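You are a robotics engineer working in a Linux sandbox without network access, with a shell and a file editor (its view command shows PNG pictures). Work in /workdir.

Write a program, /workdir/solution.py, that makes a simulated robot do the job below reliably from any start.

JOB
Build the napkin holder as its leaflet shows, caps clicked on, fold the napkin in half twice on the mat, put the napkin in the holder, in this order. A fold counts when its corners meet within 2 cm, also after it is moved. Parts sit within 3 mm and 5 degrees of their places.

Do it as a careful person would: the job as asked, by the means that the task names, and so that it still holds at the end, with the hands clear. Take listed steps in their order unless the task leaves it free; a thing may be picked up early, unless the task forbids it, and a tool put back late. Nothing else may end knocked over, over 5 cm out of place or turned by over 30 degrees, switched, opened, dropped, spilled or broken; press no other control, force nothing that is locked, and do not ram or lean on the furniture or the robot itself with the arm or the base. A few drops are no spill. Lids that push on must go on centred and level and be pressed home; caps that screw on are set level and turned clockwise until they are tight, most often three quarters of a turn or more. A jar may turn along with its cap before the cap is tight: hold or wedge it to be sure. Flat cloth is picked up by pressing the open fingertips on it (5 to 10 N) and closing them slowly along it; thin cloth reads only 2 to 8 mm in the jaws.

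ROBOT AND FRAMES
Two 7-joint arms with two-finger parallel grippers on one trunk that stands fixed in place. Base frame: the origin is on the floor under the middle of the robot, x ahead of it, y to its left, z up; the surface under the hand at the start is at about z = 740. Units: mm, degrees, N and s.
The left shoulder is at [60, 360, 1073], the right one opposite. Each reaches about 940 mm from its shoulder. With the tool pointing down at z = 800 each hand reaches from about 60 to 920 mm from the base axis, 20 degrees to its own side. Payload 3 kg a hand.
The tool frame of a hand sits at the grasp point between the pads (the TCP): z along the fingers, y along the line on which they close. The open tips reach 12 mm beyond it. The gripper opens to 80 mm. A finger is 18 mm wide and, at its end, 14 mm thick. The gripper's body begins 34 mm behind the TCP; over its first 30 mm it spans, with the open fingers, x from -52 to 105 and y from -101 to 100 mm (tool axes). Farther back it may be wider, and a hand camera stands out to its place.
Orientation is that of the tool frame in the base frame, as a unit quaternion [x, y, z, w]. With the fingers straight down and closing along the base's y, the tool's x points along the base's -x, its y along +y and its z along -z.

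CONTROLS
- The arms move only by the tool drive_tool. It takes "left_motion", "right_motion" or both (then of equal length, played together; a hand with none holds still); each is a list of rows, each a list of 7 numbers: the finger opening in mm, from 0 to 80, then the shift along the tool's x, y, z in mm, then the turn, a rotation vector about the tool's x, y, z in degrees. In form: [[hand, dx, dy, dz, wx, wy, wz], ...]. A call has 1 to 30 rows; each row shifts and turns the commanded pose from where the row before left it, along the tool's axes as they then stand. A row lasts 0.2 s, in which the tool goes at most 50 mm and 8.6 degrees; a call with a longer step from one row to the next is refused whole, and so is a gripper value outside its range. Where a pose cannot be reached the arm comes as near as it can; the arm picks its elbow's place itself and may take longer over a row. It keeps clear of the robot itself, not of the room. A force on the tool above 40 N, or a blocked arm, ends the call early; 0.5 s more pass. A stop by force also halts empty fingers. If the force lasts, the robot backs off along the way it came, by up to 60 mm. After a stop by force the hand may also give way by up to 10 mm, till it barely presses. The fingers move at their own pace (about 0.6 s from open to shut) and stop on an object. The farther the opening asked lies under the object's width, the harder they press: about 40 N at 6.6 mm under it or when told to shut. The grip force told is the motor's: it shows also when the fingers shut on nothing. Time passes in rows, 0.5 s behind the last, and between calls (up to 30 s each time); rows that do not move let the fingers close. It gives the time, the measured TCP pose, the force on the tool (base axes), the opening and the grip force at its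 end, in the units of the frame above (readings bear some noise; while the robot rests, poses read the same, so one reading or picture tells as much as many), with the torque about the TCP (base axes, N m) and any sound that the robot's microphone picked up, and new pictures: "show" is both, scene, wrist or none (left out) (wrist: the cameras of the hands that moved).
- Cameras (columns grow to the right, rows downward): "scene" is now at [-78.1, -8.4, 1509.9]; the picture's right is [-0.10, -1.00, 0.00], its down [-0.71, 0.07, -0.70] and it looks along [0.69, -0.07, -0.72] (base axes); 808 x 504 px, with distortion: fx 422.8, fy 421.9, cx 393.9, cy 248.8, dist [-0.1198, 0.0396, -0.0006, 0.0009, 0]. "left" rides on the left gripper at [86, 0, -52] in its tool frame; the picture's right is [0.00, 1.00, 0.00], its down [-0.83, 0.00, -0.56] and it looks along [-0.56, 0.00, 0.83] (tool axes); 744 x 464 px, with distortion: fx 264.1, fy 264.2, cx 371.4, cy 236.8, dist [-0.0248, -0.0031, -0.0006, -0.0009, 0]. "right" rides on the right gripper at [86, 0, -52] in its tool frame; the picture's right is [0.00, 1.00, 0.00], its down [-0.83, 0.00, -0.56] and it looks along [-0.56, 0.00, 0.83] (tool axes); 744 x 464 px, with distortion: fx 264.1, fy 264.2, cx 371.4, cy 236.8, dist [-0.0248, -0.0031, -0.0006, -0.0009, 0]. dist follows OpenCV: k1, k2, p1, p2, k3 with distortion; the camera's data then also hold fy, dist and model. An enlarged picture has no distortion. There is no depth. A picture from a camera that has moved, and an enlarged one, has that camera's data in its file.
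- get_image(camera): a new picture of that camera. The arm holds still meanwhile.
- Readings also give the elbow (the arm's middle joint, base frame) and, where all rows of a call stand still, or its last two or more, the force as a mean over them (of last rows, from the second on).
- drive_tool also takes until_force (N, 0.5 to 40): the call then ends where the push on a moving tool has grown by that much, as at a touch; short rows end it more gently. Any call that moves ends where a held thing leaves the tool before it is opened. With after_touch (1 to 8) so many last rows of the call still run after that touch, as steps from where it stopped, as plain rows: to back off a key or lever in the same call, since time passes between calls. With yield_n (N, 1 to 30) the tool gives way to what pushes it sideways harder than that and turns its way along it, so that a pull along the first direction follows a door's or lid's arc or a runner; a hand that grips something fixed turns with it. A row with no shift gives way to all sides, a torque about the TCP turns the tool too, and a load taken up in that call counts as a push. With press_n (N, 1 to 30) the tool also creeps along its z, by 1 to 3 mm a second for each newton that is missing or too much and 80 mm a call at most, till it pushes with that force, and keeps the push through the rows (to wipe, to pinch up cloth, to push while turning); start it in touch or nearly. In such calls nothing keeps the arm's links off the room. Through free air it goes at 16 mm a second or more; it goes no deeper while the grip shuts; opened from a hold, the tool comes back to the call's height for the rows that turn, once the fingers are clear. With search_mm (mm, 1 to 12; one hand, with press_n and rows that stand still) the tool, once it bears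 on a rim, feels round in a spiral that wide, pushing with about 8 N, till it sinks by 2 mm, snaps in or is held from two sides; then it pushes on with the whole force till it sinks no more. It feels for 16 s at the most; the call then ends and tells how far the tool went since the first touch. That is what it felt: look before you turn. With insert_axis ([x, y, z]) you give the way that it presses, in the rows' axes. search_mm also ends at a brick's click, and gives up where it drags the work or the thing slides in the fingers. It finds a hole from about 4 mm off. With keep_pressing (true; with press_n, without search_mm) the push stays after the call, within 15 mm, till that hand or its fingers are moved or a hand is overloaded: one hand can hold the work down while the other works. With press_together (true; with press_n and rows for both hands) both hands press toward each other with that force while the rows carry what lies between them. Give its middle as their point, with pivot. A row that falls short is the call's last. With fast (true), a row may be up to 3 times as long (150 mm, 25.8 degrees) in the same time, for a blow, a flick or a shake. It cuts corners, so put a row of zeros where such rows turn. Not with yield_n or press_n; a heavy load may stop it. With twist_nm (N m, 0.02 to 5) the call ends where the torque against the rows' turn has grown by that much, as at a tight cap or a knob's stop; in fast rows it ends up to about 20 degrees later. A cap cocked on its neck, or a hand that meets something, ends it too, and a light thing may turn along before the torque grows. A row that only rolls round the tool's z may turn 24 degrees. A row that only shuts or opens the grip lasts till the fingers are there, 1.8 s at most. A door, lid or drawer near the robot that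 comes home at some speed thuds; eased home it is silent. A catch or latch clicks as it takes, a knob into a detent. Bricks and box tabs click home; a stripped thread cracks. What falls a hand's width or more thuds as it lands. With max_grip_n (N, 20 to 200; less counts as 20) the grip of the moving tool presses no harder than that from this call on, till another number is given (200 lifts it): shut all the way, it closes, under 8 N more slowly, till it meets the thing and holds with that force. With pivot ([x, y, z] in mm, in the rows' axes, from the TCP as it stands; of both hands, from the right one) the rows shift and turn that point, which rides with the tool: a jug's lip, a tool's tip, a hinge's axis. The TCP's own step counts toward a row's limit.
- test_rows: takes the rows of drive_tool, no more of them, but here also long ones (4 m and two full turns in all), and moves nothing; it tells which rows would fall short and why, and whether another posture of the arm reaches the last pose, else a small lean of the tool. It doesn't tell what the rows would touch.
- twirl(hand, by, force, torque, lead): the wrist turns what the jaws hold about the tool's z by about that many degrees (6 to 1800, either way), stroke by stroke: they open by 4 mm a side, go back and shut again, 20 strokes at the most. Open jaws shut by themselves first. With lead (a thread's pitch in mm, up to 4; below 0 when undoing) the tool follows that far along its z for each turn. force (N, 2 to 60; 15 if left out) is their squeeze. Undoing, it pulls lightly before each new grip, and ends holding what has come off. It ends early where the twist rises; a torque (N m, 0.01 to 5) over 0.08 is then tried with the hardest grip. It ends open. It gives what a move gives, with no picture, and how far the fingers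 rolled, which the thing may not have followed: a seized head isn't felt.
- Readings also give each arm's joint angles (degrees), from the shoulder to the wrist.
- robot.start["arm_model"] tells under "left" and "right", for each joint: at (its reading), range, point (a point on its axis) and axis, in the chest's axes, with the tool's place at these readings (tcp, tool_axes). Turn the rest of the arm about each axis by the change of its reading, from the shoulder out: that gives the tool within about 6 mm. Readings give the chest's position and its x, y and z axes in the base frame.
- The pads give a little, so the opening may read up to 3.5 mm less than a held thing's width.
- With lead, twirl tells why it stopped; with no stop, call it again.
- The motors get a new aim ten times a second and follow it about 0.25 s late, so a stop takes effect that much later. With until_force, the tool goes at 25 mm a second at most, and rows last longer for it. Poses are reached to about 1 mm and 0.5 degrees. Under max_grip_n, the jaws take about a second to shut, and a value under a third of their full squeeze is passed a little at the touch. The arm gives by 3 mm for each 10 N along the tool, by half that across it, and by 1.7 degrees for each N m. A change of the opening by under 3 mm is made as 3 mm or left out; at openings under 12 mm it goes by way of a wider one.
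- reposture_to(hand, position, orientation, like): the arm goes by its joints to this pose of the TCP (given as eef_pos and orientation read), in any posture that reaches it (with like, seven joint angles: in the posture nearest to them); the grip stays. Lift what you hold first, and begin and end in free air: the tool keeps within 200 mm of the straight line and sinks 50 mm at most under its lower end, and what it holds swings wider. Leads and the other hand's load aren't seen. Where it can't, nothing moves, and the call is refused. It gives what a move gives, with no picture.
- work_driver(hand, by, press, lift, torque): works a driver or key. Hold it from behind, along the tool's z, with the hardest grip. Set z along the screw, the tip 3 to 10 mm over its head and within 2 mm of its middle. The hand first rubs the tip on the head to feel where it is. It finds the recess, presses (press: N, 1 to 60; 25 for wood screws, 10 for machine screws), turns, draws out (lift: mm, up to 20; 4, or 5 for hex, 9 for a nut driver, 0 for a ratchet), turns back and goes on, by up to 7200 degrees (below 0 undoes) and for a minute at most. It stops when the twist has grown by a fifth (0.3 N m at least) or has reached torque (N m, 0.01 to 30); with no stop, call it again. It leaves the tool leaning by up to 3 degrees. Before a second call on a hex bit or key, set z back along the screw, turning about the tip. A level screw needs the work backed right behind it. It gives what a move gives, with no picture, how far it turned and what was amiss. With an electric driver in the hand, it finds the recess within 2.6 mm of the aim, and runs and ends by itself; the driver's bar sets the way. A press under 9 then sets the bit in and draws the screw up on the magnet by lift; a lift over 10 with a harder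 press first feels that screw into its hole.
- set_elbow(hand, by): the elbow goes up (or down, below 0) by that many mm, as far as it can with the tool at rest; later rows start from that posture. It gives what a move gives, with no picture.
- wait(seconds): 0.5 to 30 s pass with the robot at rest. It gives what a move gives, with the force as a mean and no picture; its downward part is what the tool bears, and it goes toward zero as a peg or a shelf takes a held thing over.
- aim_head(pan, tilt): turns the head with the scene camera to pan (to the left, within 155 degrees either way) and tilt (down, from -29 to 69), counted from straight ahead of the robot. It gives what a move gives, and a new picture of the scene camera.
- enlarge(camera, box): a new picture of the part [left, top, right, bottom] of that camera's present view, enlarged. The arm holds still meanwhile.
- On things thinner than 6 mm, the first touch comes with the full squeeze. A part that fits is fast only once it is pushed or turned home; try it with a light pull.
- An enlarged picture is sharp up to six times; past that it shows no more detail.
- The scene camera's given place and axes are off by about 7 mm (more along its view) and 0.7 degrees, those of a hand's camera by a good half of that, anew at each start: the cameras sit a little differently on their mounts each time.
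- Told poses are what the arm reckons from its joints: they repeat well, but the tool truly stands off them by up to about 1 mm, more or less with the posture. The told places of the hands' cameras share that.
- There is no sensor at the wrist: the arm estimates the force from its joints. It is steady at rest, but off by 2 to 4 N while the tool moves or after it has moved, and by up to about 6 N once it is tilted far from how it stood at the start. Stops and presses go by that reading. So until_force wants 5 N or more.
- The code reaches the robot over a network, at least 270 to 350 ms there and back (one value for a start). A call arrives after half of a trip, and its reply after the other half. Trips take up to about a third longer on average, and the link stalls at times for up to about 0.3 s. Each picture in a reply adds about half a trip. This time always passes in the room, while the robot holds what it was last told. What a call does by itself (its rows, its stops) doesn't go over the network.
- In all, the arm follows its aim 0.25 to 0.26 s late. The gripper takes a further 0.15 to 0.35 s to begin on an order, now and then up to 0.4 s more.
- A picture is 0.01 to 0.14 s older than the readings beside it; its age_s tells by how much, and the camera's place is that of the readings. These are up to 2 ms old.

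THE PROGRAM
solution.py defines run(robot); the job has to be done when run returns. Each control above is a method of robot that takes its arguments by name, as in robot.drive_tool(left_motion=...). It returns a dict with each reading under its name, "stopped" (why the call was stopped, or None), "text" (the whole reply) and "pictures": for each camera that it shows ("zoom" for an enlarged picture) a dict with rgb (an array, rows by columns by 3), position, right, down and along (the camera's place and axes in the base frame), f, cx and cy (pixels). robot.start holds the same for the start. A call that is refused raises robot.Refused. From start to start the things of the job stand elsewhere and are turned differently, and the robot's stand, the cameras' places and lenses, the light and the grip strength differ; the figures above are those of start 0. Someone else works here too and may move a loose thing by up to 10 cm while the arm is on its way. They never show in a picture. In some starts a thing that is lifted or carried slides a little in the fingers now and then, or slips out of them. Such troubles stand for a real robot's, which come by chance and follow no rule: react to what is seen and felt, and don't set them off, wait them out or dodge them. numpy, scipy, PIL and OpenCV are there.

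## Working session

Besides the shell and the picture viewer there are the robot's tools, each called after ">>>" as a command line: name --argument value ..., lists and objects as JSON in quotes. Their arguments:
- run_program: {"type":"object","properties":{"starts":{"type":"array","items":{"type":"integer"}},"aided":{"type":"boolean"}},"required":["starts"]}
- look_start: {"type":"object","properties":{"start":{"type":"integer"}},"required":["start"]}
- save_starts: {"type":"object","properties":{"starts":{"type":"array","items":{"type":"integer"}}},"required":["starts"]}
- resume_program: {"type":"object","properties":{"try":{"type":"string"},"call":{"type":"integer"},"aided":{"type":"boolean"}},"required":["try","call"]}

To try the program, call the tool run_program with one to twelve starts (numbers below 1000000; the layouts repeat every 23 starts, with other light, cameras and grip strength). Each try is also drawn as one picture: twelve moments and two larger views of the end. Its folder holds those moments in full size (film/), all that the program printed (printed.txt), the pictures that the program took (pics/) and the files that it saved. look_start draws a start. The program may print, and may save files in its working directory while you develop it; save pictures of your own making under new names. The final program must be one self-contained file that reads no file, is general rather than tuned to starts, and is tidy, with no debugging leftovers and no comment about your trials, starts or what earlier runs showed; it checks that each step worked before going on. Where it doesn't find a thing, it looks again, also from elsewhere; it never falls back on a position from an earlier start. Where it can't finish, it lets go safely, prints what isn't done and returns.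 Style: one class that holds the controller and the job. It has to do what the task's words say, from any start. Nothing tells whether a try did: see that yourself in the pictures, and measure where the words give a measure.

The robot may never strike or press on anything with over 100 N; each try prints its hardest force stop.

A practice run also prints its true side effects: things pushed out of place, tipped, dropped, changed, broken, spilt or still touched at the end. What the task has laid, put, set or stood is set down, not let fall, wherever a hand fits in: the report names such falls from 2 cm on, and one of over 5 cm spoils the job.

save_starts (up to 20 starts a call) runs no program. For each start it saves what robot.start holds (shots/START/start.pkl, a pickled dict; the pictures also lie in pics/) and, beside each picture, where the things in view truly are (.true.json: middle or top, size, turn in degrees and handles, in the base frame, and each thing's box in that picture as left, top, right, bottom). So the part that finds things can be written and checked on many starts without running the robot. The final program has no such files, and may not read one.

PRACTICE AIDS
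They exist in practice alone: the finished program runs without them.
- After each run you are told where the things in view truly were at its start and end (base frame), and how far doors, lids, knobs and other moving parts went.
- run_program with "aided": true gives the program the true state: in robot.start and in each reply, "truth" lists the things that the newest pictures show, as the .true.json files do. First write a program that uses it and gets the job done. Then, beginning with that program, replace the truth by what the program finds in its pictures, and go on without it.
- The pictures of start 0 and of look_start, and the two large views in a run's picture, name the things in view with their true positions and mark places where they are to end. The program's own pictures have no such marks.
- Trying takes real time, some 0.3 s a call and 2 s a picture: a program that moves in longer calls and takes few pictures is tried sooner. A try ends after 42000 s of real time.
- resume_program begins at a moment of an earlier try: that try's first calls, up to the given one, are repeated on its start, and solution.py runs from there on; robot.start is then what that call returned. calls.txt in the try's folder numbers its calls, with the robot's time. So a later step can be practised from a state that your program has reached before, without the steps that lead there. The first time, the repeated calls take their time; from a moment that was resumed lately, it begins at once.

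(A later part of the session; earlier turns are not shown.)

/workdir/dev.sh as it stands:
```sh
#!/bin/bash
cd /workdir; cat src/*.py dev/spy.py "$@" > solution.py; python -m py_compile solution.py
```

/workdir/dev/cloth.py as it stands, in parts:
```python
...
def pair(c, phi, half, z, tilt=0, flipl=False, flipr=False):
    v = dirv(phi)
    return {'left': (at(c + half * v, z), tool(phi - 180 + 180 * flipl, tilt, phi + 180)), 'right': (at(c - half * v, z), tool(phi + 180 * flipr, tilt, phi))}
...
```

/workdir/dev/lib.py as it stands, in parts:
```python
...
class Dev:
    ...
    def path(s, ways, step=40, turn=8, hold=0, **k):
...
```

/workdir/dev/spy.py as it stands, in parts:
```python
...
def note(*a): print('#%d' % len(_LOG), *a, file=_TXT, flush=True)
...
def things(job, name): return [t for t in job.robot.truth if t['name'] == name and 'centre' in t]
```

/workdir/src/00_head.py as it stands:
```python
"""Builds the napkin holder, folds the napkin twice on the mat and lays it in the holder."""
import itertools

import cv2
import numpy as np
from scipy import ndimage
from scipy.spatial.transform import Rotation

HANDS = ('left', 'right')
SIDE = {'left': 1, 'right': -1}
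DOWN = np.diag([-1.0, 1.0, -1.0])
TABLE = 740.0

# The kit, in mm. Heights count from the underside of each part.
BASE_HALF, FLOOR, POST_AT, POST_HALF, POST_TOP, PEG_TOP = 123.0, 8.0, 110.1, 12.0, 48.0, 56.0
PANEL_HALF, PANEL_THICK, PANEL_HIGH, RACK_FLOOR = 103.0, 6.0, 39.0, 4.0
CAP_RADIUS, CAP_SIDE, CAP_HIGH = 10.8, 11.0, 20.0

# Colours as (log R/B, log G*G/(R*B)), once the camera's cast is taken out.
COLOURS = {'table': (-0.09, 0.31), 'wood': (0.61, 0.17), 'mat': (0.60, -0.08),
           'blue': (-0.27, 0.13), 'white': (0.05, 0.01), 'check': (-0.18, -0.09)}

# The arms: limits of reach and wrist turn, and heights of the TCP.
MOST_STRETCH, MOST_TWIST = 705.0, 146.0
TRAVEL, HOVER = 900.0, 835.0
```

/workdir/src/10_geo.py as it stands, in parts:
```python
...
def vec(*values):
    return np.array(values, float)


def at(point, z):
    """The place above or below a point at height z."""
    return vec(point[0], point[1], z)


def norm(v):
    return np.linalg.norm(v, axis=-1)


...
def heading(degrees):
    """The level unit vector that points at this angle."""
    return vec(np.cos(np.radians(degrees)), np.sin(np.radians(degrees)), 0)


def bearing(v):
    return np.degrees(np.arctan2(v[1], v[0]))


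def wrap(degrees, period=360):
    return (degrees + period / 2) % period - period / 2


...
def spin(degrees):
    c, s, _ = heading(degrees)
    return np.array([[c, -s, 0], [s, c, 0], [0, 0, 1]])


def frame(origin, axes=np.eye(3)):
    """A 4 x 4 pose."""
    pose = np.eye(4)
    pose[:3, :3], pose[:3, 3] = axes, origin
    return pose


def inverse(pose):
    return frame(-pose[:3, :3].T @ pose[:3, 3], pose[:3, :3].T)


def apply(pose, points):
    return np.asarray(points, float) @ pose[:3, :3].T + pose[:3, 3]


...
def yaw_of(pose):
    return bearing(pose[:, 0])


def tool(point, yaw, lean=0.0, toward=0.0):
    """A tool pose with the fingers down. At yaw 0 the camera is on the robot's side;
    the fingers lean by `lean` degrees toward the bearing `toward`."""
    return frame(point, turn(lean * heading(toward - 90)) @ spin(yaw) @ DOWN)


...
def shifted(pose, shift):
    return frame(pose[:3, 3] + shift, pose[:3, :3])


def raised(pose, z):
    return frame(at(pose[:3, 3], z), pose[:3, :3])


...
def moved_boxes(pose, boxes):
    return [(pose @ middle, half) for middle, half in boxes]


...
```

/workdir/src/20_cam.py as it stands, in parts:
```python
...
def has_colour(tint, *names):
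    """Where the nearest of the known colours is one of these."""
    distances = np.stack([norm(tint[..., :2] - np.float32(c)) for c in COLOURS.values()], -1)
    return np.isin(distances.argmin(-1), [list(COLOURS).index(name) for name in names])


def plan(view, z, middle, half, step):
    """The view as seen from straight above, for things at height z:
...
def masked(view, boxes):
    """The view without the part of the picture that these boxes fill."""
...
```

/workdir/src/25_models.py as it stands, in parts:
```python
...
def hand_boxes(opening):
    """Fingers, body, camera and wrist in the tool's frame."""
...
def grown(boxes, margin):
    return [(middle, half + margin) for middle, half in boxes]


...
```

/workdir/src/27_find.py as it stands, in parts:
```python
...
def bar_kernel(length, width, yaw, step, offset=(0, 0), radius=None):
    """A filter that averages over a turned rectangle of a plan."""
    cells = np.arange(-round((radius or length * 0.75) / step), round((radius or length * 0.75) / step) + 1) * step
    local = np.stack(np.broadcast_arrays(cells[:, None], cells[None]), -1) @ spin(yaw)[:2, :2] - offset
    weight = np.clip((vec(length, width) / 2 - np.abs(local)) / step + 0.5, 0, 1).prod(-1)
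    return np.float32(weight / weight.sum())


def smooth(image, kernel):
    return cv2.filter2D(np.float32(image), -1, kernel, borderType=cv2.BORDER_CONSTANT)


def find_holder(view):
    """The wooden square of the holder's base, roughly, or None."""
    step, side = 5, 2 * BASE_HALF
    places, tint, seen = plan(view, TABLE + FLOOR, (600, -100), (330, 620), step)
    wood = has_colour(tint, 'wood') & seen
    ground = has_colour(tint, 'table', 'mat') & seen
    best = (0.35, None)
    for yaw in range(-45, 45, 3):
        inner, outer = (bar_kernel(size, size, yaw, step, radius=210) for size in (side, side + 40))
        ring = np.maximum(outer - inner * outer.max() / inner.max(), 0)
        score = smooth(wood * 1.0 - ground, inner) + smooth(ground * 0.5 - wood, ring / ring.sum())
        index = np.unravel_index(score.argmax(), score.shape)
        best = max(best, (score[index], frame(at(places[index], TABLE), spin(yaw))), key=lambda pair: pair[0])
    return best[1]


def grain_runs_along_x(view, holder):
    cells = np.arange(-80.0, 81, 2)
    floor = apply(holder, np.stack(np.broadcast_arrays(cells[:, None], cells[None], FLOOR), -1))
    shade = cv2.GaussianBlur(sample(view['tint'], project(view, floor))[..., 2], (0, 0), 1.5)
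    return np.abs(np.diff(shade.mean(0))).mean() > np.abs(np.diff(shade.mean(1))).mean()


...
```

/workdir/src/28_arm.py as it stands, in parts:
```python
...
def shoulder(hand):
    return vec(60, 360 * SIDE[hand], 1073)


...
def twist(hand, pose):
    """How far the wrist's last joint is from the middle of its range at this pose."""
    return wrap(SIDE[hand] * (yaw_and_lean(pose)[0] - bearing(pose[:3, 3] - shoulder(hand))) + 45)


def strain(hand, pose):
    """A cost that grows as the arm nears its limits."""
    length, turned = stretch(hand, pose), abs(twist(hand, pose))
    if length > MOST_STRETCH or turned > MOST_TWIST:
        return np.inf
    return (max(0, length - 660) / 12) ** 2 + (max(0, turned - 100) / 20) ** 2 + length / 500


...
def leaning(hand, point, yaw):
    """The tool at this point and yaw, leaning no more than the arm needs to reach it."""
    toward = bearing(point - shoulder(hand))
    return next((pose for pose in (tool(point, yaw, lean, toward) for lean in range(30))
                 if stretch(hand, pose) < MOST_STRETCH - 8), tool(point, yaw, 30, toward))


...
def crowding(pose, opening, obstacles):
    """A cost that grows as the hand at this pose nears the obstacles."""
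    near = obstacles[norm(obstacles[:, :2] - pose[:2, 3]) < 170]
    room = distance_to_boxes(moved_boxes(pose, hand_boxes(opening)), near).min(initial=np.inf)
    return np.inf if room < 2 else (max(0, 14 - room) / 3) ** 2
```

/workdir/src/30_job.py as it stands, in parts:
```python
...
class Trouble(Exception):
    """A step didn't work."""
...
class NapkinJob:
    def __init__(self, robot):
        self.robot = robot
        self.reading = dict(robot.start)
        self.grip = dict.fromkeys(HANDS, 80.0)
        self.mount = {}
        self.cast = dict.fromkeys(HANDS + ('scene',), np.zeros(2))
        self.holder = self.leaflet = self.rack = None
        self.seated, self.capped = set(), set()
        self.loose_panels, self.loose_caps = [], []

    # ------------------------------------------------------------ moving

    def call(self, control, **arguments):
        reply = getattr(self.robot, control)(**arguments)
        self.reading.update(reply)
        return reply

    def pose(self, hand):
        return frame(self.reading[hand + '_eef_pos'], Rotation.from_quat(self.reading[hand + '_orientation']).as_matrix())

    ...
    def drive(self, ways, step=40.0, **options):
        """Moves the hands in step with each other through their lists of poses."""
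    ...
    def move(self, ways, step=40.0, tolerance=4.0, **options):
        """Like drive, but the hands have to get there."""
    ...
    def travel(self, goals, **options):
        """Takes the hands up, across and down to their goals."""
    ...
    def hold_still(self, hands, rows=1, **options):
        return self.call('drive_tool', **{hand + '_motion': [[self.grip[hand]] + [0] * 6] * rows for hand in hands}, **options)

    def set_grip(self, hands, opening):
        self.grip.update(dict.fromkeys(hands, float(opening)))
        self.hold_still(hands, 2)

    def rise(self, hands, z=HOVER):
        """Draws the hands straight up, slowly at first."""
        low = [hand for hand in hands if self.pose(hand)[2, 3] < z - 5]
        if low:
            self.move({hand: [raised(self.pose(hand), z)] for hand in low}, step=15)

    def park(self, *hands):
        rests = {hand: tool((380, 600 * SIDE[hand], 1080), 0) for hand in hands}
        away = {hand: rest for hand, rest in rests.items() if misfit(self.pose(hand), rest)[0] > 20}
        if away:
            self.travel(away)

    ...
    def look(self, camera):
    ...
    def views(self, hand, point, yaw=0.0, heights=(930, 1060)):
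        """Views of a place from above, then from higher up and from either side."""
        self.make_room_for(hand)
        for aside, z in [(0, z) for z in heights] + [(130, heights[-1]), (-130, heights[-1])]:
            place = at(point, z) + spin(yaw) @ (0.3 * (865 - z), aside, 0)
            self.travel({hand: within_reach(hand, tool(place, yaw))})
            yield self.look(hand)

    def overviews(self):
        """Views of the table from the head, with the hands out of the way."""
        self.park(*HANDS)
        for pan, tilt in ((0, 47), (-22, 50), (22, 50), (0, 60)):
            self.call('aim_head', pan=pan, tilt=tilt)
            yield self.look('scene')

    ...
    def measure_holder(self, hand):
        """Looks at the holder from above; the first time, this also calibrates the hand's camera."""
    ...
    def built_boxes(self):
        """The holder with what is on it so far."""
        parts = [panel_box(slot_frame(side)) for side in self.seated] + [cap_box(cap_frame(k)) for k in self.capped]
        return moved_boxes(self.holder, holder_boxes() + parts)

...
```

View /workdir/v/a.png

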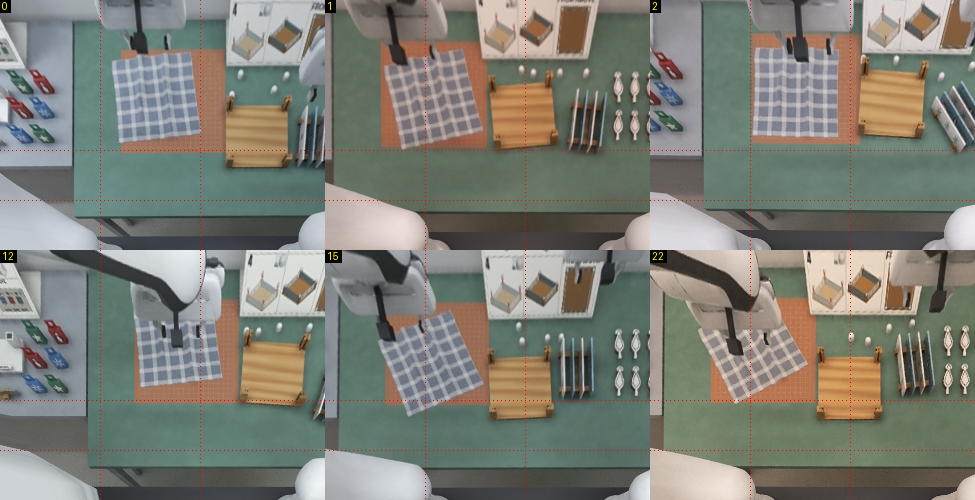

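```bash
cd /workdir && python - <<'E'
import re
p='src/00_head.py'; s=open(p).read()
s=s.replace("import itertools\n","import itertools\nfrom collections import namedtuple\n")
s=s.replace("TABLE = 740.0\n","TABLE, TABLE_FRONT, MAT_HALF = 740.0, 285.0, 205.0\n")
s+='''
# Ways to take up the napkin and lay it down again. The jaws close from `opening` with `force` on the cloth and then
# read `least` or more. `path` leads to the release as (ahead, height); the cloth then lies over `span` from there.
Pinch = namedtuple('Pinch', 'opening force least path span')
FIRST_FOLD = Pinch(50, 7, 1.0, ((170, 195), (155, 165), (100, 100), (20, 35), (0, 20)), (-15, 152))
SECOND_FOLD = Pinch(80, 8, 2.2, ((150, 205), (145, 155), (90, 90), (25, 35), (0, 20)), (-26, 140))
CARRY = Pinch(80, 8, 3.0, ((120, 185), (120, 135), (80, 85), (25, 35), (0, 20)), (-35, 115))
'''
open(p,'w').write(s)

p='src/27_find.py'; s=open(p).read()
a=s.index('def find_holder(view):'); b=s.index('def grain_runs_along_x')
s=s[:a]+'''def find_square(places, within, around, side, yaws, least):
    """The pose of the square on a plan that gathers most of one score within it and of another around it."""
    step, best = norm(places[1, 0] - places[0, 0]), (least, None)
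    for yaw in yaws:
        inner, outer = (bar_kernel(size, size, yaw, step, radius=0.85 * side) for size in (side, side + 40))
        ring = np.maximum(outer - inner * outer.max() / inner.max(), 0)
        score = smooth(within, inner) + smooth(around, ring / ring.sum())
        index = np.unravel_index(score.argmax(), score.shape)
        best = max(best, (score[index], frame(at(places[index], TABLE), spin(yaw))), key=lambda pair: pair[0])
    return best[1]


def find_holder(view):
    """The wooden square of the holder's base, roughly, or None."""
    places, tint, seen = plan(view, TABLE + FLOOR, (600, -100), (330, 620), 5)
    wood, ground = has_colour(tint, 'wood') & seen, has_colour(tint, 'table', 'mat') & seen
    return find_square(places, wood * 1.0 - ground, ground * 0.5 - wood, 2 * BASE_HALF, range(-45, 45, 3), 0.35)


def find_mat(view):
    """The mat, which the napkin may cover in part, or None."""
    places, tint, seen = plan(view, TABLE, (700, 200), (380, 560), 4)
    mat, table = has_colour(tint, 'mat') & seen, has_colour(tint, 'table') & seen
    return find_square(places, mat * 2.0 - table, table * 0.5 - mat, 2 * MAT_HALF, range(-6, 7, 2), 0.4)


def napkin_plan(view, middle, half):
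    """The places of a plan of the view, which of them the napkin covers, and which of them are seen."""
    places, tint, seen = plan(view, TABLE + 2, middle, half, 1.5)
    labels, count = ndimage.label(ndimage.binary_opening(has_colour(tint, 'white', 'check', 'blue') & seen, iterations=3))
    checks = np.bincount(labels[has_colour(tint, 'check')], minlength=count + 2)[1:]
    return places, ndimage.binary_fill_holes(labels == 1 + checks.argmax()) & (checks.max() > 200), seen


def sides_of(corners):
    return zip(corners, np.roll(corners, -1, 0))


def find_napkin(view, middle, half):
    """The four corners of the napkin's outline, counterclockwise, and the share of its rim that lies on
    straight sides between them. None if the view doesn't show all four sides."""
    places, cloth, seen = napkin_plan(view, middle, half)
    rim = places[cloth & ~ndimage.binary_erosion(cloth) & ndimage.binary_erosion(seen, iterations=6)]
    if len(rim) < 100:
        return None
    corners = np.c_[cv2.boxPoints(cv2.minAreaRect(np.float32(rim[:, :2]))), np.full(4, TABLE)]
    for tolerance in (25, 12, 6, 4):
        lines, straight = [], np.zeros(len(rim), bool)
        for a, b in sides_of(corners):
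            along, aside, _ = apply(inverse(frame(a, spin(bearing(b - a)))), rim).T
            straight |= np.abs(aside) < tolerance
            near = rim[(np.abs(aside) < tolerance) & (along > tolerance) & (along < norm(b - a) - tolerance)]
            if len(near) < 15:
                return None
            dx, dy, x, y = cv2.fitLine(np.float32(near[:, :2]), cv2.DIST_L1, 0, 0.01, 0.01).ravel()
            lines.append(np.cross((x, y, 1), (dx, dy, 0)))
        meetings = np.cross(np.roll(lines, 1, 0), lines)
        corners[:, :2] = meetings[:, :2] / meetings[:, 2:]
    return corners, straight.mean()


def napkin_lies_at(view, corners):
    """Whether the part of the napkin's rim that this view shows is where these corners put it."""
    places, cloth, seen = napkin_plan(view, corners.mean(0)[:2], 260)
    depth = np.min([(places - a) @ heading(bearing(b - a) + 90) for a, b in sides_of(corners)], axis=0)
    band = seen & (np.abs(depth) > 4) & (np.abs(depth) < 12) & (norm(places[..., :2] - view['tool'][:2, 3]) < 200)
    return np.mean(cloth[band] == (depth[band] > 0)) > 0.88


'''+s[b:]
open(p,'w').write(s)

p='src/28_arm.py'; s=open(p).read()
s+='''

def cheapest(options, extra_cost):
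    """Of (cost, option) pairs, the one that costs least with its extra cost, which is only worked out where it matters."""
    best = (np.inf, None)
    for cost, option in sorted(options, key=lambda pair: pair[0]):
        if cost >= best[0]:
            break
        best = min(best, (cost + extra_cost(option), option), key=lambda pair: pair[0])
    return best


def hand_pair(grip, half, height, ahead=0.0):
    """The tools on either side of a frame on the table, with their cameras outward."""
    return {hand: leaning(hand, apply(grip, (ahead, SIDE[hand] * half, height)), yaw_of(grip) - 90 * SIDE[hand]) for hand in HANDS}


def pair_distance(grip, half, ahead=0.0):
    """How far from its shoulder the farther hand of such a pair is."""
    return max(norm((apply(grip, (ahead, SIDE[hand] * half, 0)) - shoulder(hand))[:2]) for hand in HANDS)


def pair_cost(poses, opening, obstacles):
    return sum(crowding(pose, opening, obstacles) + strain(hand, pose) / 10 for hand, pose in poses.items())
'''
open(p,'w').write(s)

p='src/30_job.py'; s=open(p).read()
s=s.replace("self.holder = self.leaflet = self.rack = None","self.holder = self.leaflet = self.rack = self.mat = self.napkin = None")
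s=s.replace("        self.loose_panels, self.loose_caps = [], []\n","        self.loose_panels, self.loose_caps = [], []\n        self.folds, self.stowed = 0, False\n")
open(p,'w').write(s)
E
cat > src/34_napkin.py <<'E'

    # ------------------------------------------------------------ the napkin

    def see_napkin(self):
        """Measures the napkin's corners from above, and the first time also the mat."""
        for attempt in range(2):
            if self.napkin is None or attempt:
                spotted = (find_napkin(masked(view, grown(self.built_boxes(), 15)), (600, 200), (340, 480)) for view in self.overviews())
                self.napkin = next((found[0] for found in spotted if found), self.napkin)
            if self.napkin is None:
                break
            middle = self.napkin.mean(0)
            for view in self.views('left', middle - (40, 0, 0), heights=(1070,)):
                view = masked(view, grown(self.built_boxes(), 3))
                self.mat = find_mat(view) if self.mat is None else self.mat
                found = find_napkin(view, middle[:2], 330)
                if found and self.mat is not None:
                    self.napkin = found[0]
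                    return found[1]
        raise Trouble("the napkin isn't found")

    def sheets(self):
        """For each way to face the napkin: a frame in its middle with y along a mid line, and its half sizes."""
        for k in range(4):
            a, b, c, d = np.roll(self.napkin, k, 0)
            along, across = (b + c - a - d) / 2, (c + d - a - b) / 2
            yield frame(self.napkin.mean(0), spin(bearing(across) - 90)), norm(along) / 2, norm(across) / 2

    def room_for_cloth(self, outline):
        """How far an outline on the table keeps from the holder and from the table's rim."""
        points = (outline + (np.roll(outline, -1, 0) - outline) * np.linspace(0, 1, 7)[:-1, None, None]).reshape(-1, 3)
        holder = np.abs(apply(inverse(self.holder), points)[:, :2]).max(1).min() - BASE_HALF
        return min(holder, outline[:, 0].min() - TABLE_FRONT, self.mat[1, 3] + MAT_HALF + 100 - outline[:, 1].max())

    def plan_drag(self, spots, ways, obstacles):
        """The best poses for the hands to press on a pair of spots and take them through these motions."""
        def hand_way(hand, spot):
            def cost(pose):
                return max(strain(hand, way @ pose) / 5 + crowding(way @ pose, 20, obstacles) for way in ways)
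            poses = [(lean / 5, tool(at(spot, TABLE + 14 + 0.4 * lean), yaw, lean, bearing(spot - shoulder(hand))))
                     for lean in (0, 10, 20) for yaw in range(-180, 180, 30)]
            options = [(lean + abs(twist(hand, ways[len(ways) // 2] @ pose)) / 100, pose) for lean, pose in poses]
            return cheapest([option for option in options if max(strain(hand, way @ option[1]) for way in ways) < np.inf], cost)

        plans = [{hand: hand_way(hand, spot) for hand, spot in zip(HANDS, pair)} for pair in spots]
        best = min(plans, key=lambda plan: sum(cost for cost, _ in plan.values()))
        return sum(cost for cost, _ in best.values()), {hand: pose for hand, (_, pose) in best.items()}

    def plan_fold_pinch(self, pinch):
        """Where to pinch the next crease, and how to slide the napkin first if the hands can't get at it.
        Returns the crease's frame, the half distance of the hands, and the hands' ways for sliding or None."""
        obstacles, options, drags = self.obstacles(), [], {}
        room = min(self.room_for_cloth(self.napkin), 12)
        for sheet, half_length, half_width in self.sheets():
            if half_width > 1.5 * half_length:
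                continue
            for angle, dx, dy in itertools.product(range(-100, 101, 10), range(-300, 61, 20), range(-120, 121, 20)):
                if abs(wrap(yaw_of(sheet) + angle)) < 45:
                    goal = frame(sheet[:3, 3] + (dx, dy, 0), sheet[:3, :3] @ spin(angle))
                    distance = pair_distance(goal, half_width - 17)
                    if distance < 765:
                        effort = 3 + abs(angle) / 15 + np.hypot(dx, dy) / 60 + (max(0, distance - 735) / 15) ** 2 if angle or dx or dy else 0
                        options.append((effort + (wrap(yaw_of(goal)) / 25) ** 2, (sheet, half_length, half_width, angle, vec(dx, dy, 0))))

        def motions(option, count):
            sheet, _, _, angle, shift = option
            return [frame(sheet[:3, 3] + shift * t, spin(angle * t)) @ frame(-sheet[:3, 3]) for t in np.linspace(0, 1, count)]

        def extra_cost(option):
            sheet, half_length, half_width, angle, shift = option
            ways = motions(option, 7)
            moved = angle or shift.any()
            if moved and any(self.room_for_cloth(apply(way, self.napkin)) < room - 2 for way in ways):
                return np.inf
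            cost = pair_cost(hand_pair(ways[-1] @ sheet, half_width - 17, 13), pinch.opening, obstacles)
            if not moved or cost == np.inf:
                return cost
            if self.folds:
                ends = apply(sheet, [(half_length - 30, 0, 0), (30 - half_length, 0, 0)])
                spots = [ends, ends[::-1]]
            else:
                spots = [apply(sheet, [(25 - half_length, half_width - inset, 0), (25 - half_length, aside - half_width, 0)])
                         for inset, aside in ((25, 25), (25, 55))]
            effort, drags[id(option)] = self.plan_drag(spots, ways, obstacles)
            return cost + effort

        _, option = cheapest(options, extra_cost)
        if option is None:
            raise Trouble("the hands can't get at the napkin")
        presses = drags.get(id(option))
        return option[0], option[2] - 17, presses and {hand: [way @ pose for way in motions(option, 11)] for hand, pose in presses.items()}

    def hover_over_napkin(self, poses, opening):
        """Brings the hands over these poses. Returns whether the napkin still lies where it was measured."""
        self.grip = dict.fromkeys(HANDS, float(opening))
        self.travel({hand: raised(pose, HOVER + 15) for hand, pose in poses.items()})
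        others = dict(zip(HANDS, HANDS[::-1]))
        return all(napkin_lies_at(masked(self.look(hand), grown(self.built_boxes() + moved_boxes(
            self.pose(others[hand]), hand_boxes(opening)), 5)), self.napkin) for hand in HANDS)

    def drag(self, ways):
        """Slides the napkin with the fingertips pressed on it."""
        if not self.hover_over_napkin({hand: way[0] for hand, way in ways.items()}, 20):
            return
        self.move({hand: [shifted(way[0], (0, 0, 25)), shifted(way[0], (0, 0, 3))] for hand, way in ways.items()}, step=20)
        self.hold_still(HANDS, 5, press_n=4)
        self.drive({hand: [raised(pose, self.pose(hand)[2, 3]) for pose in way[1:]] for hand, way in ways.items()}, step=20, press_n=4)
        self.napkin = apply(ways['left'][-1] @ inverse(ways['left'][0]), self.napkin)
        self.rise(HANDS, 860)

    def plan_lay(self, half, pinch):
        """Where on the mat to release the folded napkin, and to which side of the hands it is to lie."""
        obstacles, options = self.obstacles(), []
        near, far = pinch.span
        for yaw, way, x, y in itertools.product(range(-50, 51, 10), (1, -1), range(-130, 131, 10), range(-130, 131, 10)):
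            grip = frame(apply(self.mat, (x, y, 0)), spin(yaw)) @ frame((-way * (near + far) / 2, 0, 0))
            outline = apply(grip, [(way * ahead, side * (half + 17), 0) for ahead, side in ((near, -1), (far, -1), (far, 1), (near, 1))])
            overhang = np.abs(apply(inverse(self.mat), outline)[:, :2]).max() - MAT_HALF
            if overhang < 25:
                cost = (max(0, overhang + 8) / 6) ** 2 + (max(0, pair_distance(grip, half) - 740) / 12) ** 2
                cost += (max(0, pair_distance(grip, half, way * pinch.path[0][0]) - 750) / 25) ** 2 + (yaw / 30) ** 2
                options.append((cost + pair_distance(grip, half) / 300, (grip, way, outline)))

        def extra_cost(option):
            grip, way, outline = option
            room = self.room_for_cloth(outline)
            if room < 12:
                return np.inf
            costs = [pair_cost(hand_pair(grip, half, height, way * ahead), 80, obstacles) for ahead, height in pinch.path]
            return max(costs) + (max(0, 35 - room) / 10) ** 2

        _, option = cheapest(options, extra_cost)
        if option is None:
            raise Trouble('there is no room on the mat')
        return option

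    def pinch_up(self, grip, half, pinch):
        """Presses the open jaws on the napkin and closes them slowly."""
        poses = hand_pair(grip, half, 16)
        self.move({hand: [shifted(pose, (0, 0, 20)), pose] for hand, pose in poses.items()}, step=20, tolerance=2.5)
        steps = round(pinch.opening / 4.3)
        rows = [[opening] + [0] * 6 for opening in [pinch.opening] * 6 + np.linspace(pinch.opening, 0, steps + 1)[1:].tolist() + [0, 0]]
        self.call('drive_tool', left_motion=rows, right_motion=rows, press_n=pinch.force)
        self.grip = dict.fromkeys(HANDS, 0.0)

    def lift_cloth(self, grip, half, goal):
        """Lifts the pinched napkin till it hangs free, and carries it over the goal."""
        def both(poses):
            return {hand: [pair[hand] for pair in poses] for hand in HANDS}
        self.move(both([hand_pair(grip, half, height) for height in (110, 260)]), step=15, tolerance=6)
        angle, shift = wrap(yaw_of(goal) - yaw_of(grip)), goal[:3, 3] - grip[:3, 3]
        frames = [frame(grip[:3, 3] + shift * t, grip[:3, :3] @ spin(angle * t)) for t in np.linspace(0, 1, 7)[1:]]
        self.move(both([hand_pair(step, half, 260) for step in frames]), step=18, tolerance=6)

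    def lay_cloth(self, grip, half, way, path):
        """Lowers the hanging napkin while drawing back, so that it lies down flat, and lets go."""
        pairs = [hand_pair(grip, half, height, way * ahead) for ahead, height in path]
        self.move({hand: [pairs[0][hand]] for hand in HANDS}, step=15, tolerance=3)
        self.hold_still(HANDS, 3)
        self.move({hand: [pair[hand] for pair in pairs[1:]] for hand in HANDS}, step=10)
        self.set_grip(HANDS, 30)
        self.rise(HANDS, 870)

    def fold(self):
        pinch = (FIRST_FOLD, SECOND_FOLD)[self.folds]
        for _ in range(6):
            self.see_napkin()
            grip, half, ways = self.plan_fold_pinch(pinch)
            if ways:
                self.drag(ways)
            elif self.hover_over_napkin(hand_pair(grip, half, 0), pinch.opening):
                break
        else:
            raise Trouble("the napkin can't be brought within reach")
        release, way, outline = self.plan_lay(half, pinch)
        self.pinch_up(grip, half, pinch)
        self.lift_cloth(grip, half, release @ frame((way * pinch.path[0][0], 0, 0)))
        self.lay_cloth(release, half, way, pinch.path)
        self.napkin, self.crease = outline, -way * release[:3, 0]
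        self.folds += 1

    def stow(self):
        """Takes the folded napkin by its last crease and lays it into the holder."""
        for _ in range(4):
            self.see_napkin()
            sheet, half_length, half_width = min((s for s in self.sheets() if s[0][0, 0] > 0), key=lambda s: -abs(s[0][:3, 0] @ self.crease))
            half = max(half_width - 17, 66)
            grip = sheet @ frame((np.sign(sheet[:3, 0] @ self.crease) * (half_length - 22), 0, 0))
            if self.hover_over_napkin(hand_pair(grip, half, 0), CARRY.opening):
                break
        near, far = CARRY.span
        options = []
        for k, way in itertools.product(range(4), (1, -1)):
            release = self.holder @ frame((0, 0, FLOOR), spin(90 * k)) @ frame((-way * (near + far) / 2, 0, 0))
            if abs(yaw_of(release)) < 60:
                options.append((pair_distance(release, half), release, way))
        _, release, way = min(options, key=lambda option: option[0])
        self.pinch_up(grip, half, CARRY)
        self.lift_cloth(grip, half, release @ frame((way * CARRY.path[0][0], 0, -FLOOR)))
        self.lay_cloth(release, half, way, CARRY.path)
        self.stowed = True
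E
cat > dev/m3.py <<'E'
def nap_truth(job, tag):
    t = things(job, 'napkin')
    if not t: return note('  NAP', tag, 'unseen')
    t = t[0]; C = np.array(t['own_corners']); O = np.array(t['corners'])
    D = [norm(C[i] - C[j]) for i, j in ((0, 1), (1, 2), (2, 3), (3, 0), (0, 2), (1, 3))]
    note('  NAP', tag, 'own', C.astype(int).tolist(), 'top', t['top_z'], 'D', np.round(D).astype(int))
def watch(job):
    see, lay, pinch = job.see_napkin, job.lay_cloth, job.pinch_up
    def see_napkin():
        s = see(); note('  SEEN', job.napkin[:, :2].round().astype(int).tolist(), 'straight %.2f' % s, 'sides', [round(norm(b - a)) for a, b in sides_of(job.napkin)]); nap_truth(job, 'see'); return s
    job.see_napkin = see_napkin
    obstacles = job.obstacles
    def obs(but=None):
        keep = job.seated, job.capped; job.seated = job.capped = {0, 1, 2, 3}
        r = obstacles(but); job.seated, job.capped = keep; return r
    job.obstacles = obs
def main(job):
    watch(job)
    for hand in HANDS: job.measure_holder(hand)
    job.fold(); job.fold(); job.stow()
    job.park('right'); next(job.views('left', job.holder[:3, 3])); nap_truth(job, 'end'); note('  HOLDER', job.holder[:2, 3])
E
./dev.sh dev/m3.py; cat tools/sum.py | head -30
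```

```text
"""Short account of runs: troubles, stops, sounds, weak tracks."""
import sys, re
from replay import rundir
for s in sys.argv[1:]:
    L=open(rundir(s)+'/spy.txt').read().split('\n'); print('==',s,rundir(s)[-16:])
    for l in L:
        m=re.search(r'sup (\d\.\d+)',l)
        if 'TROUBLE' in l or 'NOTE' in l or ('STOP' in l and 'as much as was asked' not in l) or ('HEARD' in l and 'snap' not in l) or (m and float(m.group(1))<0.8):
            print('  ',l.replace('; the commanded pose is now the measured one','').replace('stopped in ','')[:230])
```

>>> run_program --starts '[68,73,81]' --aided true

```text
start 68: the program ran to its end; ended at 35 s after 14 calls; force stops 0; side effects: none; picture: runs/026_start68/film.png
truly, at the start (base frame, mm): holder middle [552.0, 14.0, 768.0], turned -90.0 degrees; snowflake panel middle [624.0, -185.0, 764.0], turned 7.0 degrees; lettered panel middle [628.0, -221.0, 764.0], turned 7.0 degrees; snowflake panel middle [632.0, -257.0, 764.0], turned 7.0 degrees; lettered panel middle [637.0, -292.0, 764.0], turned 7.0 degrees; snow cap middle [754.0, 8.0, 750.0], turned -136.0 degrees; snow cap middle [736.0, -58.0, 750.0], turned 61.0 degrees; snow cap middle [788.0, -141.0, 750.0], turned -112.0 degrees; snow cap middle [807.0, -232.0, 750.0], turned 27.0 degrees; napkin middle [719.0, 405.0, 741.0], its own corners [[491.0, 471.0, 741.0], [652.0, 180.0, 741.0], [943.0, 346.0, 741.0], [791.0, 623.0, 741.0]], 98% lying open; mat top [710.0, 360.0, 740.0], turned 90.0 degrees; holder top [552.0, 14.0, 748.0], turned 90.0 degrees; panel rest middle [630.0, -239.0, 748.0], turned -83.0 degrees; long snowflake arm middle [585.0, -372.0, 746.0], turned -3.0 degrees; long snowflake arm middle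 [585.0, -438.0, 746.0], turned 1.0 degrees; long snowflake arm middle [735.0, -372.0, 746.0], turned 3.0 degrees
truly, at the end (base frame, mm): holder middle [552.0, 14.0, 768.0], turned -90.0 degrees; snowflake panel middle [624.0, -185.0, 764.0], turned 7.0 degrees; lettered panel middle [628.0, -221.0, 764.0], turned 7.0 degrees; snowflake panel middle [632.0, -257.0, 764.0], turned 7.0 degrees; lettered panel middle [637.0, -292.0, 764.0], turned 7.0 degrees; snow cap middle [754.0, 8.0, 750.0], turned -136.0 degrees; snow cap middle [736.0, -58.0, 750.0], turned 61.0 degrees; snow cap middle [788.0, -141.0, 750.0], turned -112.0 degrees; snow cap middle [807.0, -232.0, 750.0], turned 27.0 degrees; napkin middle [719.0, 405.0, 741.0], its own corners [[491.0, 471.0, 741.0], [652.0, 180.0, 741.0], [943.0, 346.0, 741.0], [791.0, 623.0, 741.0]], 98% lying open; mat top [710.0, 360.0, 740.0], turned 90.0 degrees; holder top [552.0, 14.0, 748.0], turned 90.0 degrees; long snowflake arm middle [585.0, -570.0, 746.0], turned 3.0 degrees; long snowflake arm middle [585.0, -504.0, 746.0], turned -2.0 degrees; long snowflake arm middle [585.0, -438.0, 746.0], turned 1.0 degrees
Traceback (most recent call last):
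  File "solution.py", line 1509, in run
    (main if 'main' in globals() else NapkinJob.run)(job)
    ~~~~~~~~~~~~~~~~~~~~~~~~~~~~~~~~~~~~~~~~~~~~~~~~^^^^^
  File "solution.py", line 1536, in main
    job.fold(); job.fold(); job.stow()
    ~~~~~~~~^^
  File "solution.py", line 1426, in fold
    grip, half, ways = self.plan_fold_pinch(pinch)
                       ~~~~~~~~~~~~~~~~~~~~^^^^^^^
  File "solution.py", line 1347, in plan_fold_pinch
    raise Trouble("the hands can't get at the napkin")
<run_path>.Trouble: the hands can't get at the napkin

calls 14 time 35

start 73: the program ran to its end; ended at 310 s after 83 calls; force stops 0; side effects: none; picture: runs/026_start73/film.png
truly, at the start (base frame, mm): holder middle [528.0, -69.0, 768.0], turned -97.0 degrees; snowflake panel middle [598.0, -237.0, 764.0], turned -1.0 degrees; lettered panel middle [597.0, -273.0, 764.0], turned -1.0 degrees; snowflake panel middle [597.0, -309.0, 764.0], turned -1.0 degrees; lettered panel middle [596.0, -345.0, 764.0], turned -1.0 degrees; snow cap middle [792.0, 12.0, 750.0], turned 35.0 degrees; snow cap middle [771.0, -329.0, 750.0], turned -46.0 degrees; snow cap middle [730.0, 7.0, 750.0], turned 44.0 degrees; snow cap middle [717.0, -163.0, 750.0], turned -54.0 degrees; napkin middle [737.0, 259.0, 741.0], its own corners [[557.0, 412.0, 741.0], [582.0, 80.0, 741.0], [917.0, 112.0, 741.0], [892.0, 430.0, 741.0]], 97% lying open; mat top [710.0, 260.0, 740.0], turned 90.0 degrees; holder top [528.0, -69.0, 748.0], turned 83.0 degrees; panel rest middle [597.0, -291.0, 748.0], turned -91.0 degrees; long snowflake arm middle [585.0, -472.0, 746.0], turned -3.0 degrees; long snowflake arm middle [585.0, -538.0, 746.0], turned 1.0 degrees
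truly, at the end (base frame, mm): holder middle [528.0, -69.0, 768.0], turned -97.0 degrees; snowflake panel middle [598.0, -237.0, 764.0], turned -1.0 degrees; lettered panel middle [597.0, -273.0, 764.0], turned -1.0 degrees; snowflake panel middle [597.0, -309.0, 764.0], turned -1.0 degrees; lettered panel middle [596.0, -345.0, 764.0], turned -1.0 degrees; snow cap middle [792.0, 12.0, 750.0], turned 35.0 degrees; snow cap middle [771.0, -329.0, 750.0], turned -46.0 degrees; snow cap middle [730.0, 7.0, 750.0], turned 44.0 degrees; snow cap middle [717.0, -163.0, 750.0], turned -54.0 degrees; napkin middle [521.0, -75.0, 755.0], its own corners [[599.0, -159.0, 751.0], [566.0, -148.0, 750.0], [577.0, -164.0, 749.0], [577.0, -170.0, 749.0]], 25% lying open; mat top [710.0, 260.0, 740.0], turned 90.0 degrees; holder top [528.0, -69.0, 748.0], turned 83.0 degrees; panel rest middle [597.0, -291.0, 748.0], turned -91.0 degrees; long snowflake arm middle [585.0, -604.0, 746.0], turned -2.0 degrees; long snowflake arm middle [585.0, -538.0, 746.0], turned 1.0 degrees; long snowflake arm middle [585.0, -670.0, 746.0], turned 3.0 degrees
calls 83 time 309

start 81: the program ran to its end; ended at 281 s after 79 calls; force stops 0; side effects: none; picture: runs/026_start81/film.png
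truly, at the start (base frame, mm): holder middle [615.0, -286.0, 768.0], turned 86.0 degrees; snowflake panel middle [530.0, -482.0, 764.0], turned -18.0 degrees; lettered panel middle [519.0, -516.0, 764.0], turned -18.0 degrees; snowflake panel middle [508.0, -550.0, 764.0], turned -18.0 degrees; lettered panel middle [497.0, -584.0, 764.0], turned -18.0 degrees; snow cap middle [782.0, -181.0, 750.0], turned -86.0 degrees; snow cap middle [780.0, -229.0, 750.0], turned -61.0 degrees; snow cap middle [799.0, -310.0, 750.0], turned -96.0 degrees; snow cap middle [797.0, -432.0, 750.0], turned 54.0 degrees; napkin middle [750.0, 98.0, 741.0], its own corners [[564.0, 245.0, 741.0], [601.0, -86.0, 741.0], [935.0, -42.0, 741.0], [899.0, 274.0, 741.0]], 98% lying open; mat top [710.0, 60.0, 740.0], turned 90.0 degrees; holder top [615.0, -286.0, 748.0], turned -94.0 degrees; panel rest middle [514.0, -533.0, 748.0], turned -108.0 degrees; long snowflake arm middle [585.0, -672.0, 746.0], turned -3.0 degrees; long snowflake arm middle [585.0, -738.0, 746.0], turned 1.0 degrees
truly, at the end (base frame, mm): holder middle [615.0, -286.0, 768.0], turned 86.0 degrees; snowflake panel middle [530.0, -482.0, 764.0], turned -18.0 degrees; lettered panel middle [519.0, -516.0, 764.0], turned -18.0 degrees; snowflake panel middle [508.0, -550.0, 764.0], turned -18.0 degrees; lettered panel middle [497.0, -584.0, 764.0], turned -18.0 degrees; snow cap middle [782.0, -181.0, 750.0], turned -86.0 degrees; snow cap middle [780.0, -229.0, 750.0], turned -61.0 degrees; snow cap middle [799.0, -310.0, 750.0], turned -96.0 degrees; snow cap middle [797.0, -432.0, 750.0], turned 54.0 degrees; napkin middle [625.0, -287.0, 762.0], its own corners [[700.0, -312.0, 749.0], [734.0, -283.0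, 749.0], [703.0, -214.0, 749.0], [691.0, -219.0, 754.0]], 25% lying open; mat top [710.0, 60.0, 740.0], turned 90.0 degrees; holder top [615.0, -286.0, 748.0], turned -94.0 degrees; panel rest middle [514.0, -533.0, 748.0], turned -108.0 degrees; long snowflake arm middle [585.0, -672.0, 746.0], turned -3.0 degrees; napkin holder leaflet middle [944.0, -365.0, 873.0], turned -90.0 degrees; long snowflake arm middle [585.0, -738.0, 746.0], turned 1.0 degrees
calls 79 time 280
```

```bash
cd /workdir && grep -E "NAP|SEEN|pinch_up|drag|TROUBLE|STOP" runs/026_start73/spy.txt | cut -c1-200; echo; grep -E "NAP|SEEN|pinch_up press|TROUBLE|STOP" runs/026_start81/spy.txt | cut -c1-200; grep SEEN runs/026_start68/spy.txt
```

```text
#14   SEEN [[557, 408], [582, 82], [921, 114], [890, 430]] straight 0.96 sides [326, 341, 318, 334]
#14   NAP see own [[557, 412, 741], [582, 80, 741], [917, 112, 741], [892, 430, 741]] top 751.0 D [333 337 319 335 469 468]
#16 drag>hover_over_napkin camera=left
#17 drag>hover_over_napkin camera=right
#18 fold>drag  l [583.0, 381.2, 757.2] w20.1 F[-1, 1, 1] r [603.1, 141.1, 757.0] w19.8 F[1, 0, 0]
#19 fold>drag press_n=4 l [582.6, 381.1, 753.7] w20.1 F[1, 2, 4] r [603.9, 141.0, 753.7] w20.1 F[0, 0, 5]
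#20 fold>drag press_n=4 l [553.6, 406.7, 753.5] w20.1 F[0, 0, 5] r [491.1, 174.2, 753.4] w19.8 F[1, 0, 6]
#21 drag>rise  l [553.0, 407.4, 858.4] w20.1 F[0, 1, -1] r [491.2, 173.5, 857.3] w19.8 F[0, 0, 0]
#25   SEEN [[452, 125], [778, 41], [860, 361], [538, 442]] straight 0.98 sides [337, 330, 333, 329]
#25   NAP see own [[538, 446, 741], [451, 123, 741], [778, 39, 741], [860, 359, 741]] top 747.0 D [335 338 330 334 472 472]
#29 fold>pinch_up  l [695.2, 385.0, 756.5] w50.2 F[-1, 1, 0] r [618.7, 99.5, 755.9] w49.8 F[0, 1, -2]
#30 fold>pinch_up press_n=7 l [695.8, 385.5, 753.6] w2.0 F[-1, -1, 8] r [619.5, 99.6, 753.5] w2.0 F[1, 1, 7]
#40   SEEN [[514, 127], [671, 67], [787, 382], [632, 437]] straight 0.99 sides [169, 336, 164, 332]
#40   NAP see own [[784, 385, 741], [667, 67, 741], [671, 69, 741], [785, 378, 741]] top 752.0 D [339   4 329   7 336 333]
#43 drag>hover_over_napkin camera=left
#44 drag>hover_over_napkin camera=right
#45 fold>drag  l [698.5, 381.5, 757.5] w20.1 F[0, 2, 3] r [604.0, 124.8, 756.8] w20.1 F[0, 0, 0]
#46 fold>drag press_n=4 l [698.1, 381.6, 754.2] w20.1 F[-1, -1, 1] r [603.6, 124.5, 754.3] w20.1 F[1, 3, 3]
#47 fold>drag press_n=4 l [708.8, 233.1, 754.0] w20.1 F[2, 3, 3] r [434.8, 234.2, 754.0] w20.1 F[1, -2, 4]
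#48 drag>rise  l [709.2, 234.0, 858.8] w20.1 F[0, -1, 1] r [433.6, 233.8, 857.2] w20.1 F[1, 2, -1]
#52   SEEN [[404, 153], [741, 150], [741, 319], [406, 319]] straight 0.99 sides [337, 168, 334, 166]
#52   NAP see own [[741, 154, 741], [403, 155, 741], [406, 152, 741], [735, 150, 741]] top 751.0 D [338   4 329   7 335 332]
#56 fold>pinch_up  l [573.2, 301.6, 756.8] w79.5 F[0, 0, 2] r [572.5, 168.7, 755.7] w79.9 F[0, -1, 0]
#57 fold>pinch_up press_n=8 l [573.2, 301.3, 753.9] w3.3 F[-1, -1, 8] r [573.2, 169.6, 754.0] w3.3 F[0, 2, 8]
#67   SEEN [[518, 119], [685, 61], [732, 233], [571, 275]] straight 0.93 sides [177, 179, 167, 165]
#67   NAP see own [[691, 80, 742], [668, 69, 741], [658, 69, 741], [664, 70, 742]] top 766.0 D [26 10  6 29 35  4]
#71 stow>pinch_up  l [586.0, 256.5, 755.5] w79.9 F[0, 2, 4] r [546.1, 124.6, 756.7] w79.9 F[1, 0, 0]
#72 stow>pinch_up press_n=8 l [586.1, 255.7, 754.6] w4.0 F[-3, -1, 10] r [546.0, 126.0, 755.0] w3.3 F[0, 0, 7]
#83   NAP end own [[599, -159, 751], [566, -148, 750], [577, -164, 749], [577, -170, 749]] top 783.0 D [35 19  6 25 23 25]

#14   SEEN [[566, 242], [601, -83], [935, -41], [899, 275]] straight 0.94 sides [327, 337, 318, 335]
#14   NAP see own [[564, 245, 741], [601, -86, 741], [935, -42, 741], [899, 274, 741]] top 751.0 D [333 337 318 336 469 467]
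#24   SEEN [[538, 247], [560, -82], [896, -56], [872, 270]] straight 0.96 sides [330, 337, 327, 335]
#24   NAP see own [[535, 249, 741], [559, -85, 741], [895, -58, 741], [871, 269, 741]] top 748.0 D [335 337 328 337 473 472]
#29 fold>pinch_up press_n=7 l [706.3, 240.8, 753.6] w2.2 F[0, 1, 6] r [727.8, -51.6, 753.5] w2.2 F[-2, -2, 8]
#39   SEEN [[544, -118], [710, -121], [709, 218], [548, 211]] straight 0.90 sides [166, 339, 162, 329]
#39   NAP see own [[640, 217, 741], [711, -102, 741], [709, -118, 741], [690, 209, 741]] top 756.0 D [327  16 328  51 342 312]
#49   SEEN [[421, 57], [711, -110], [794, 32], [504, 202]] straight 1.00 sides [334, 164, 335, 167]
#49   NAP see own [[466, 143, 741], [776, 45, 741], [791, 35, 741], [507, 200, 741]] top 754.0 D [325  18 328  70 342 310]
#54 fold>pinch_up press_n=8 l [641.0, 102.4, 753.6] w2.2 F[0, -2, 9] r [575.3, -11.2, 753.6] w4.0 F[0, 0, 8]
#64   SEEN [[524, -81], [728, -98], [698, 78], [519, 80]] straight 0.86 sides [204, 179, 179, 161]
#64   NAP see own [[710, -44, 742], [706, 43, 741], [697, 78, 741], [665, 78, 741]] top 772.0 D [ 87  36  32 130 123  54]
#69 stow>pinch_up press_n=8 l [536.9, 54.6, 753.9] w3.2 F[-1, -1, 8] r [551.8, -79.1, 754.4] w2.9 F[0, 0, 8]
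#79   NAP end own [[700, -312, 749], [734, -283, 749], [703, -214, 749], [691, -219, 754]] top 787.0 D [45 76 14 94 98 77]
#14   SEEN [[493, 467], [650, 179], [943, 346], [790, 622]] straight 0.96 sides [328, 338, 316, 335]
```

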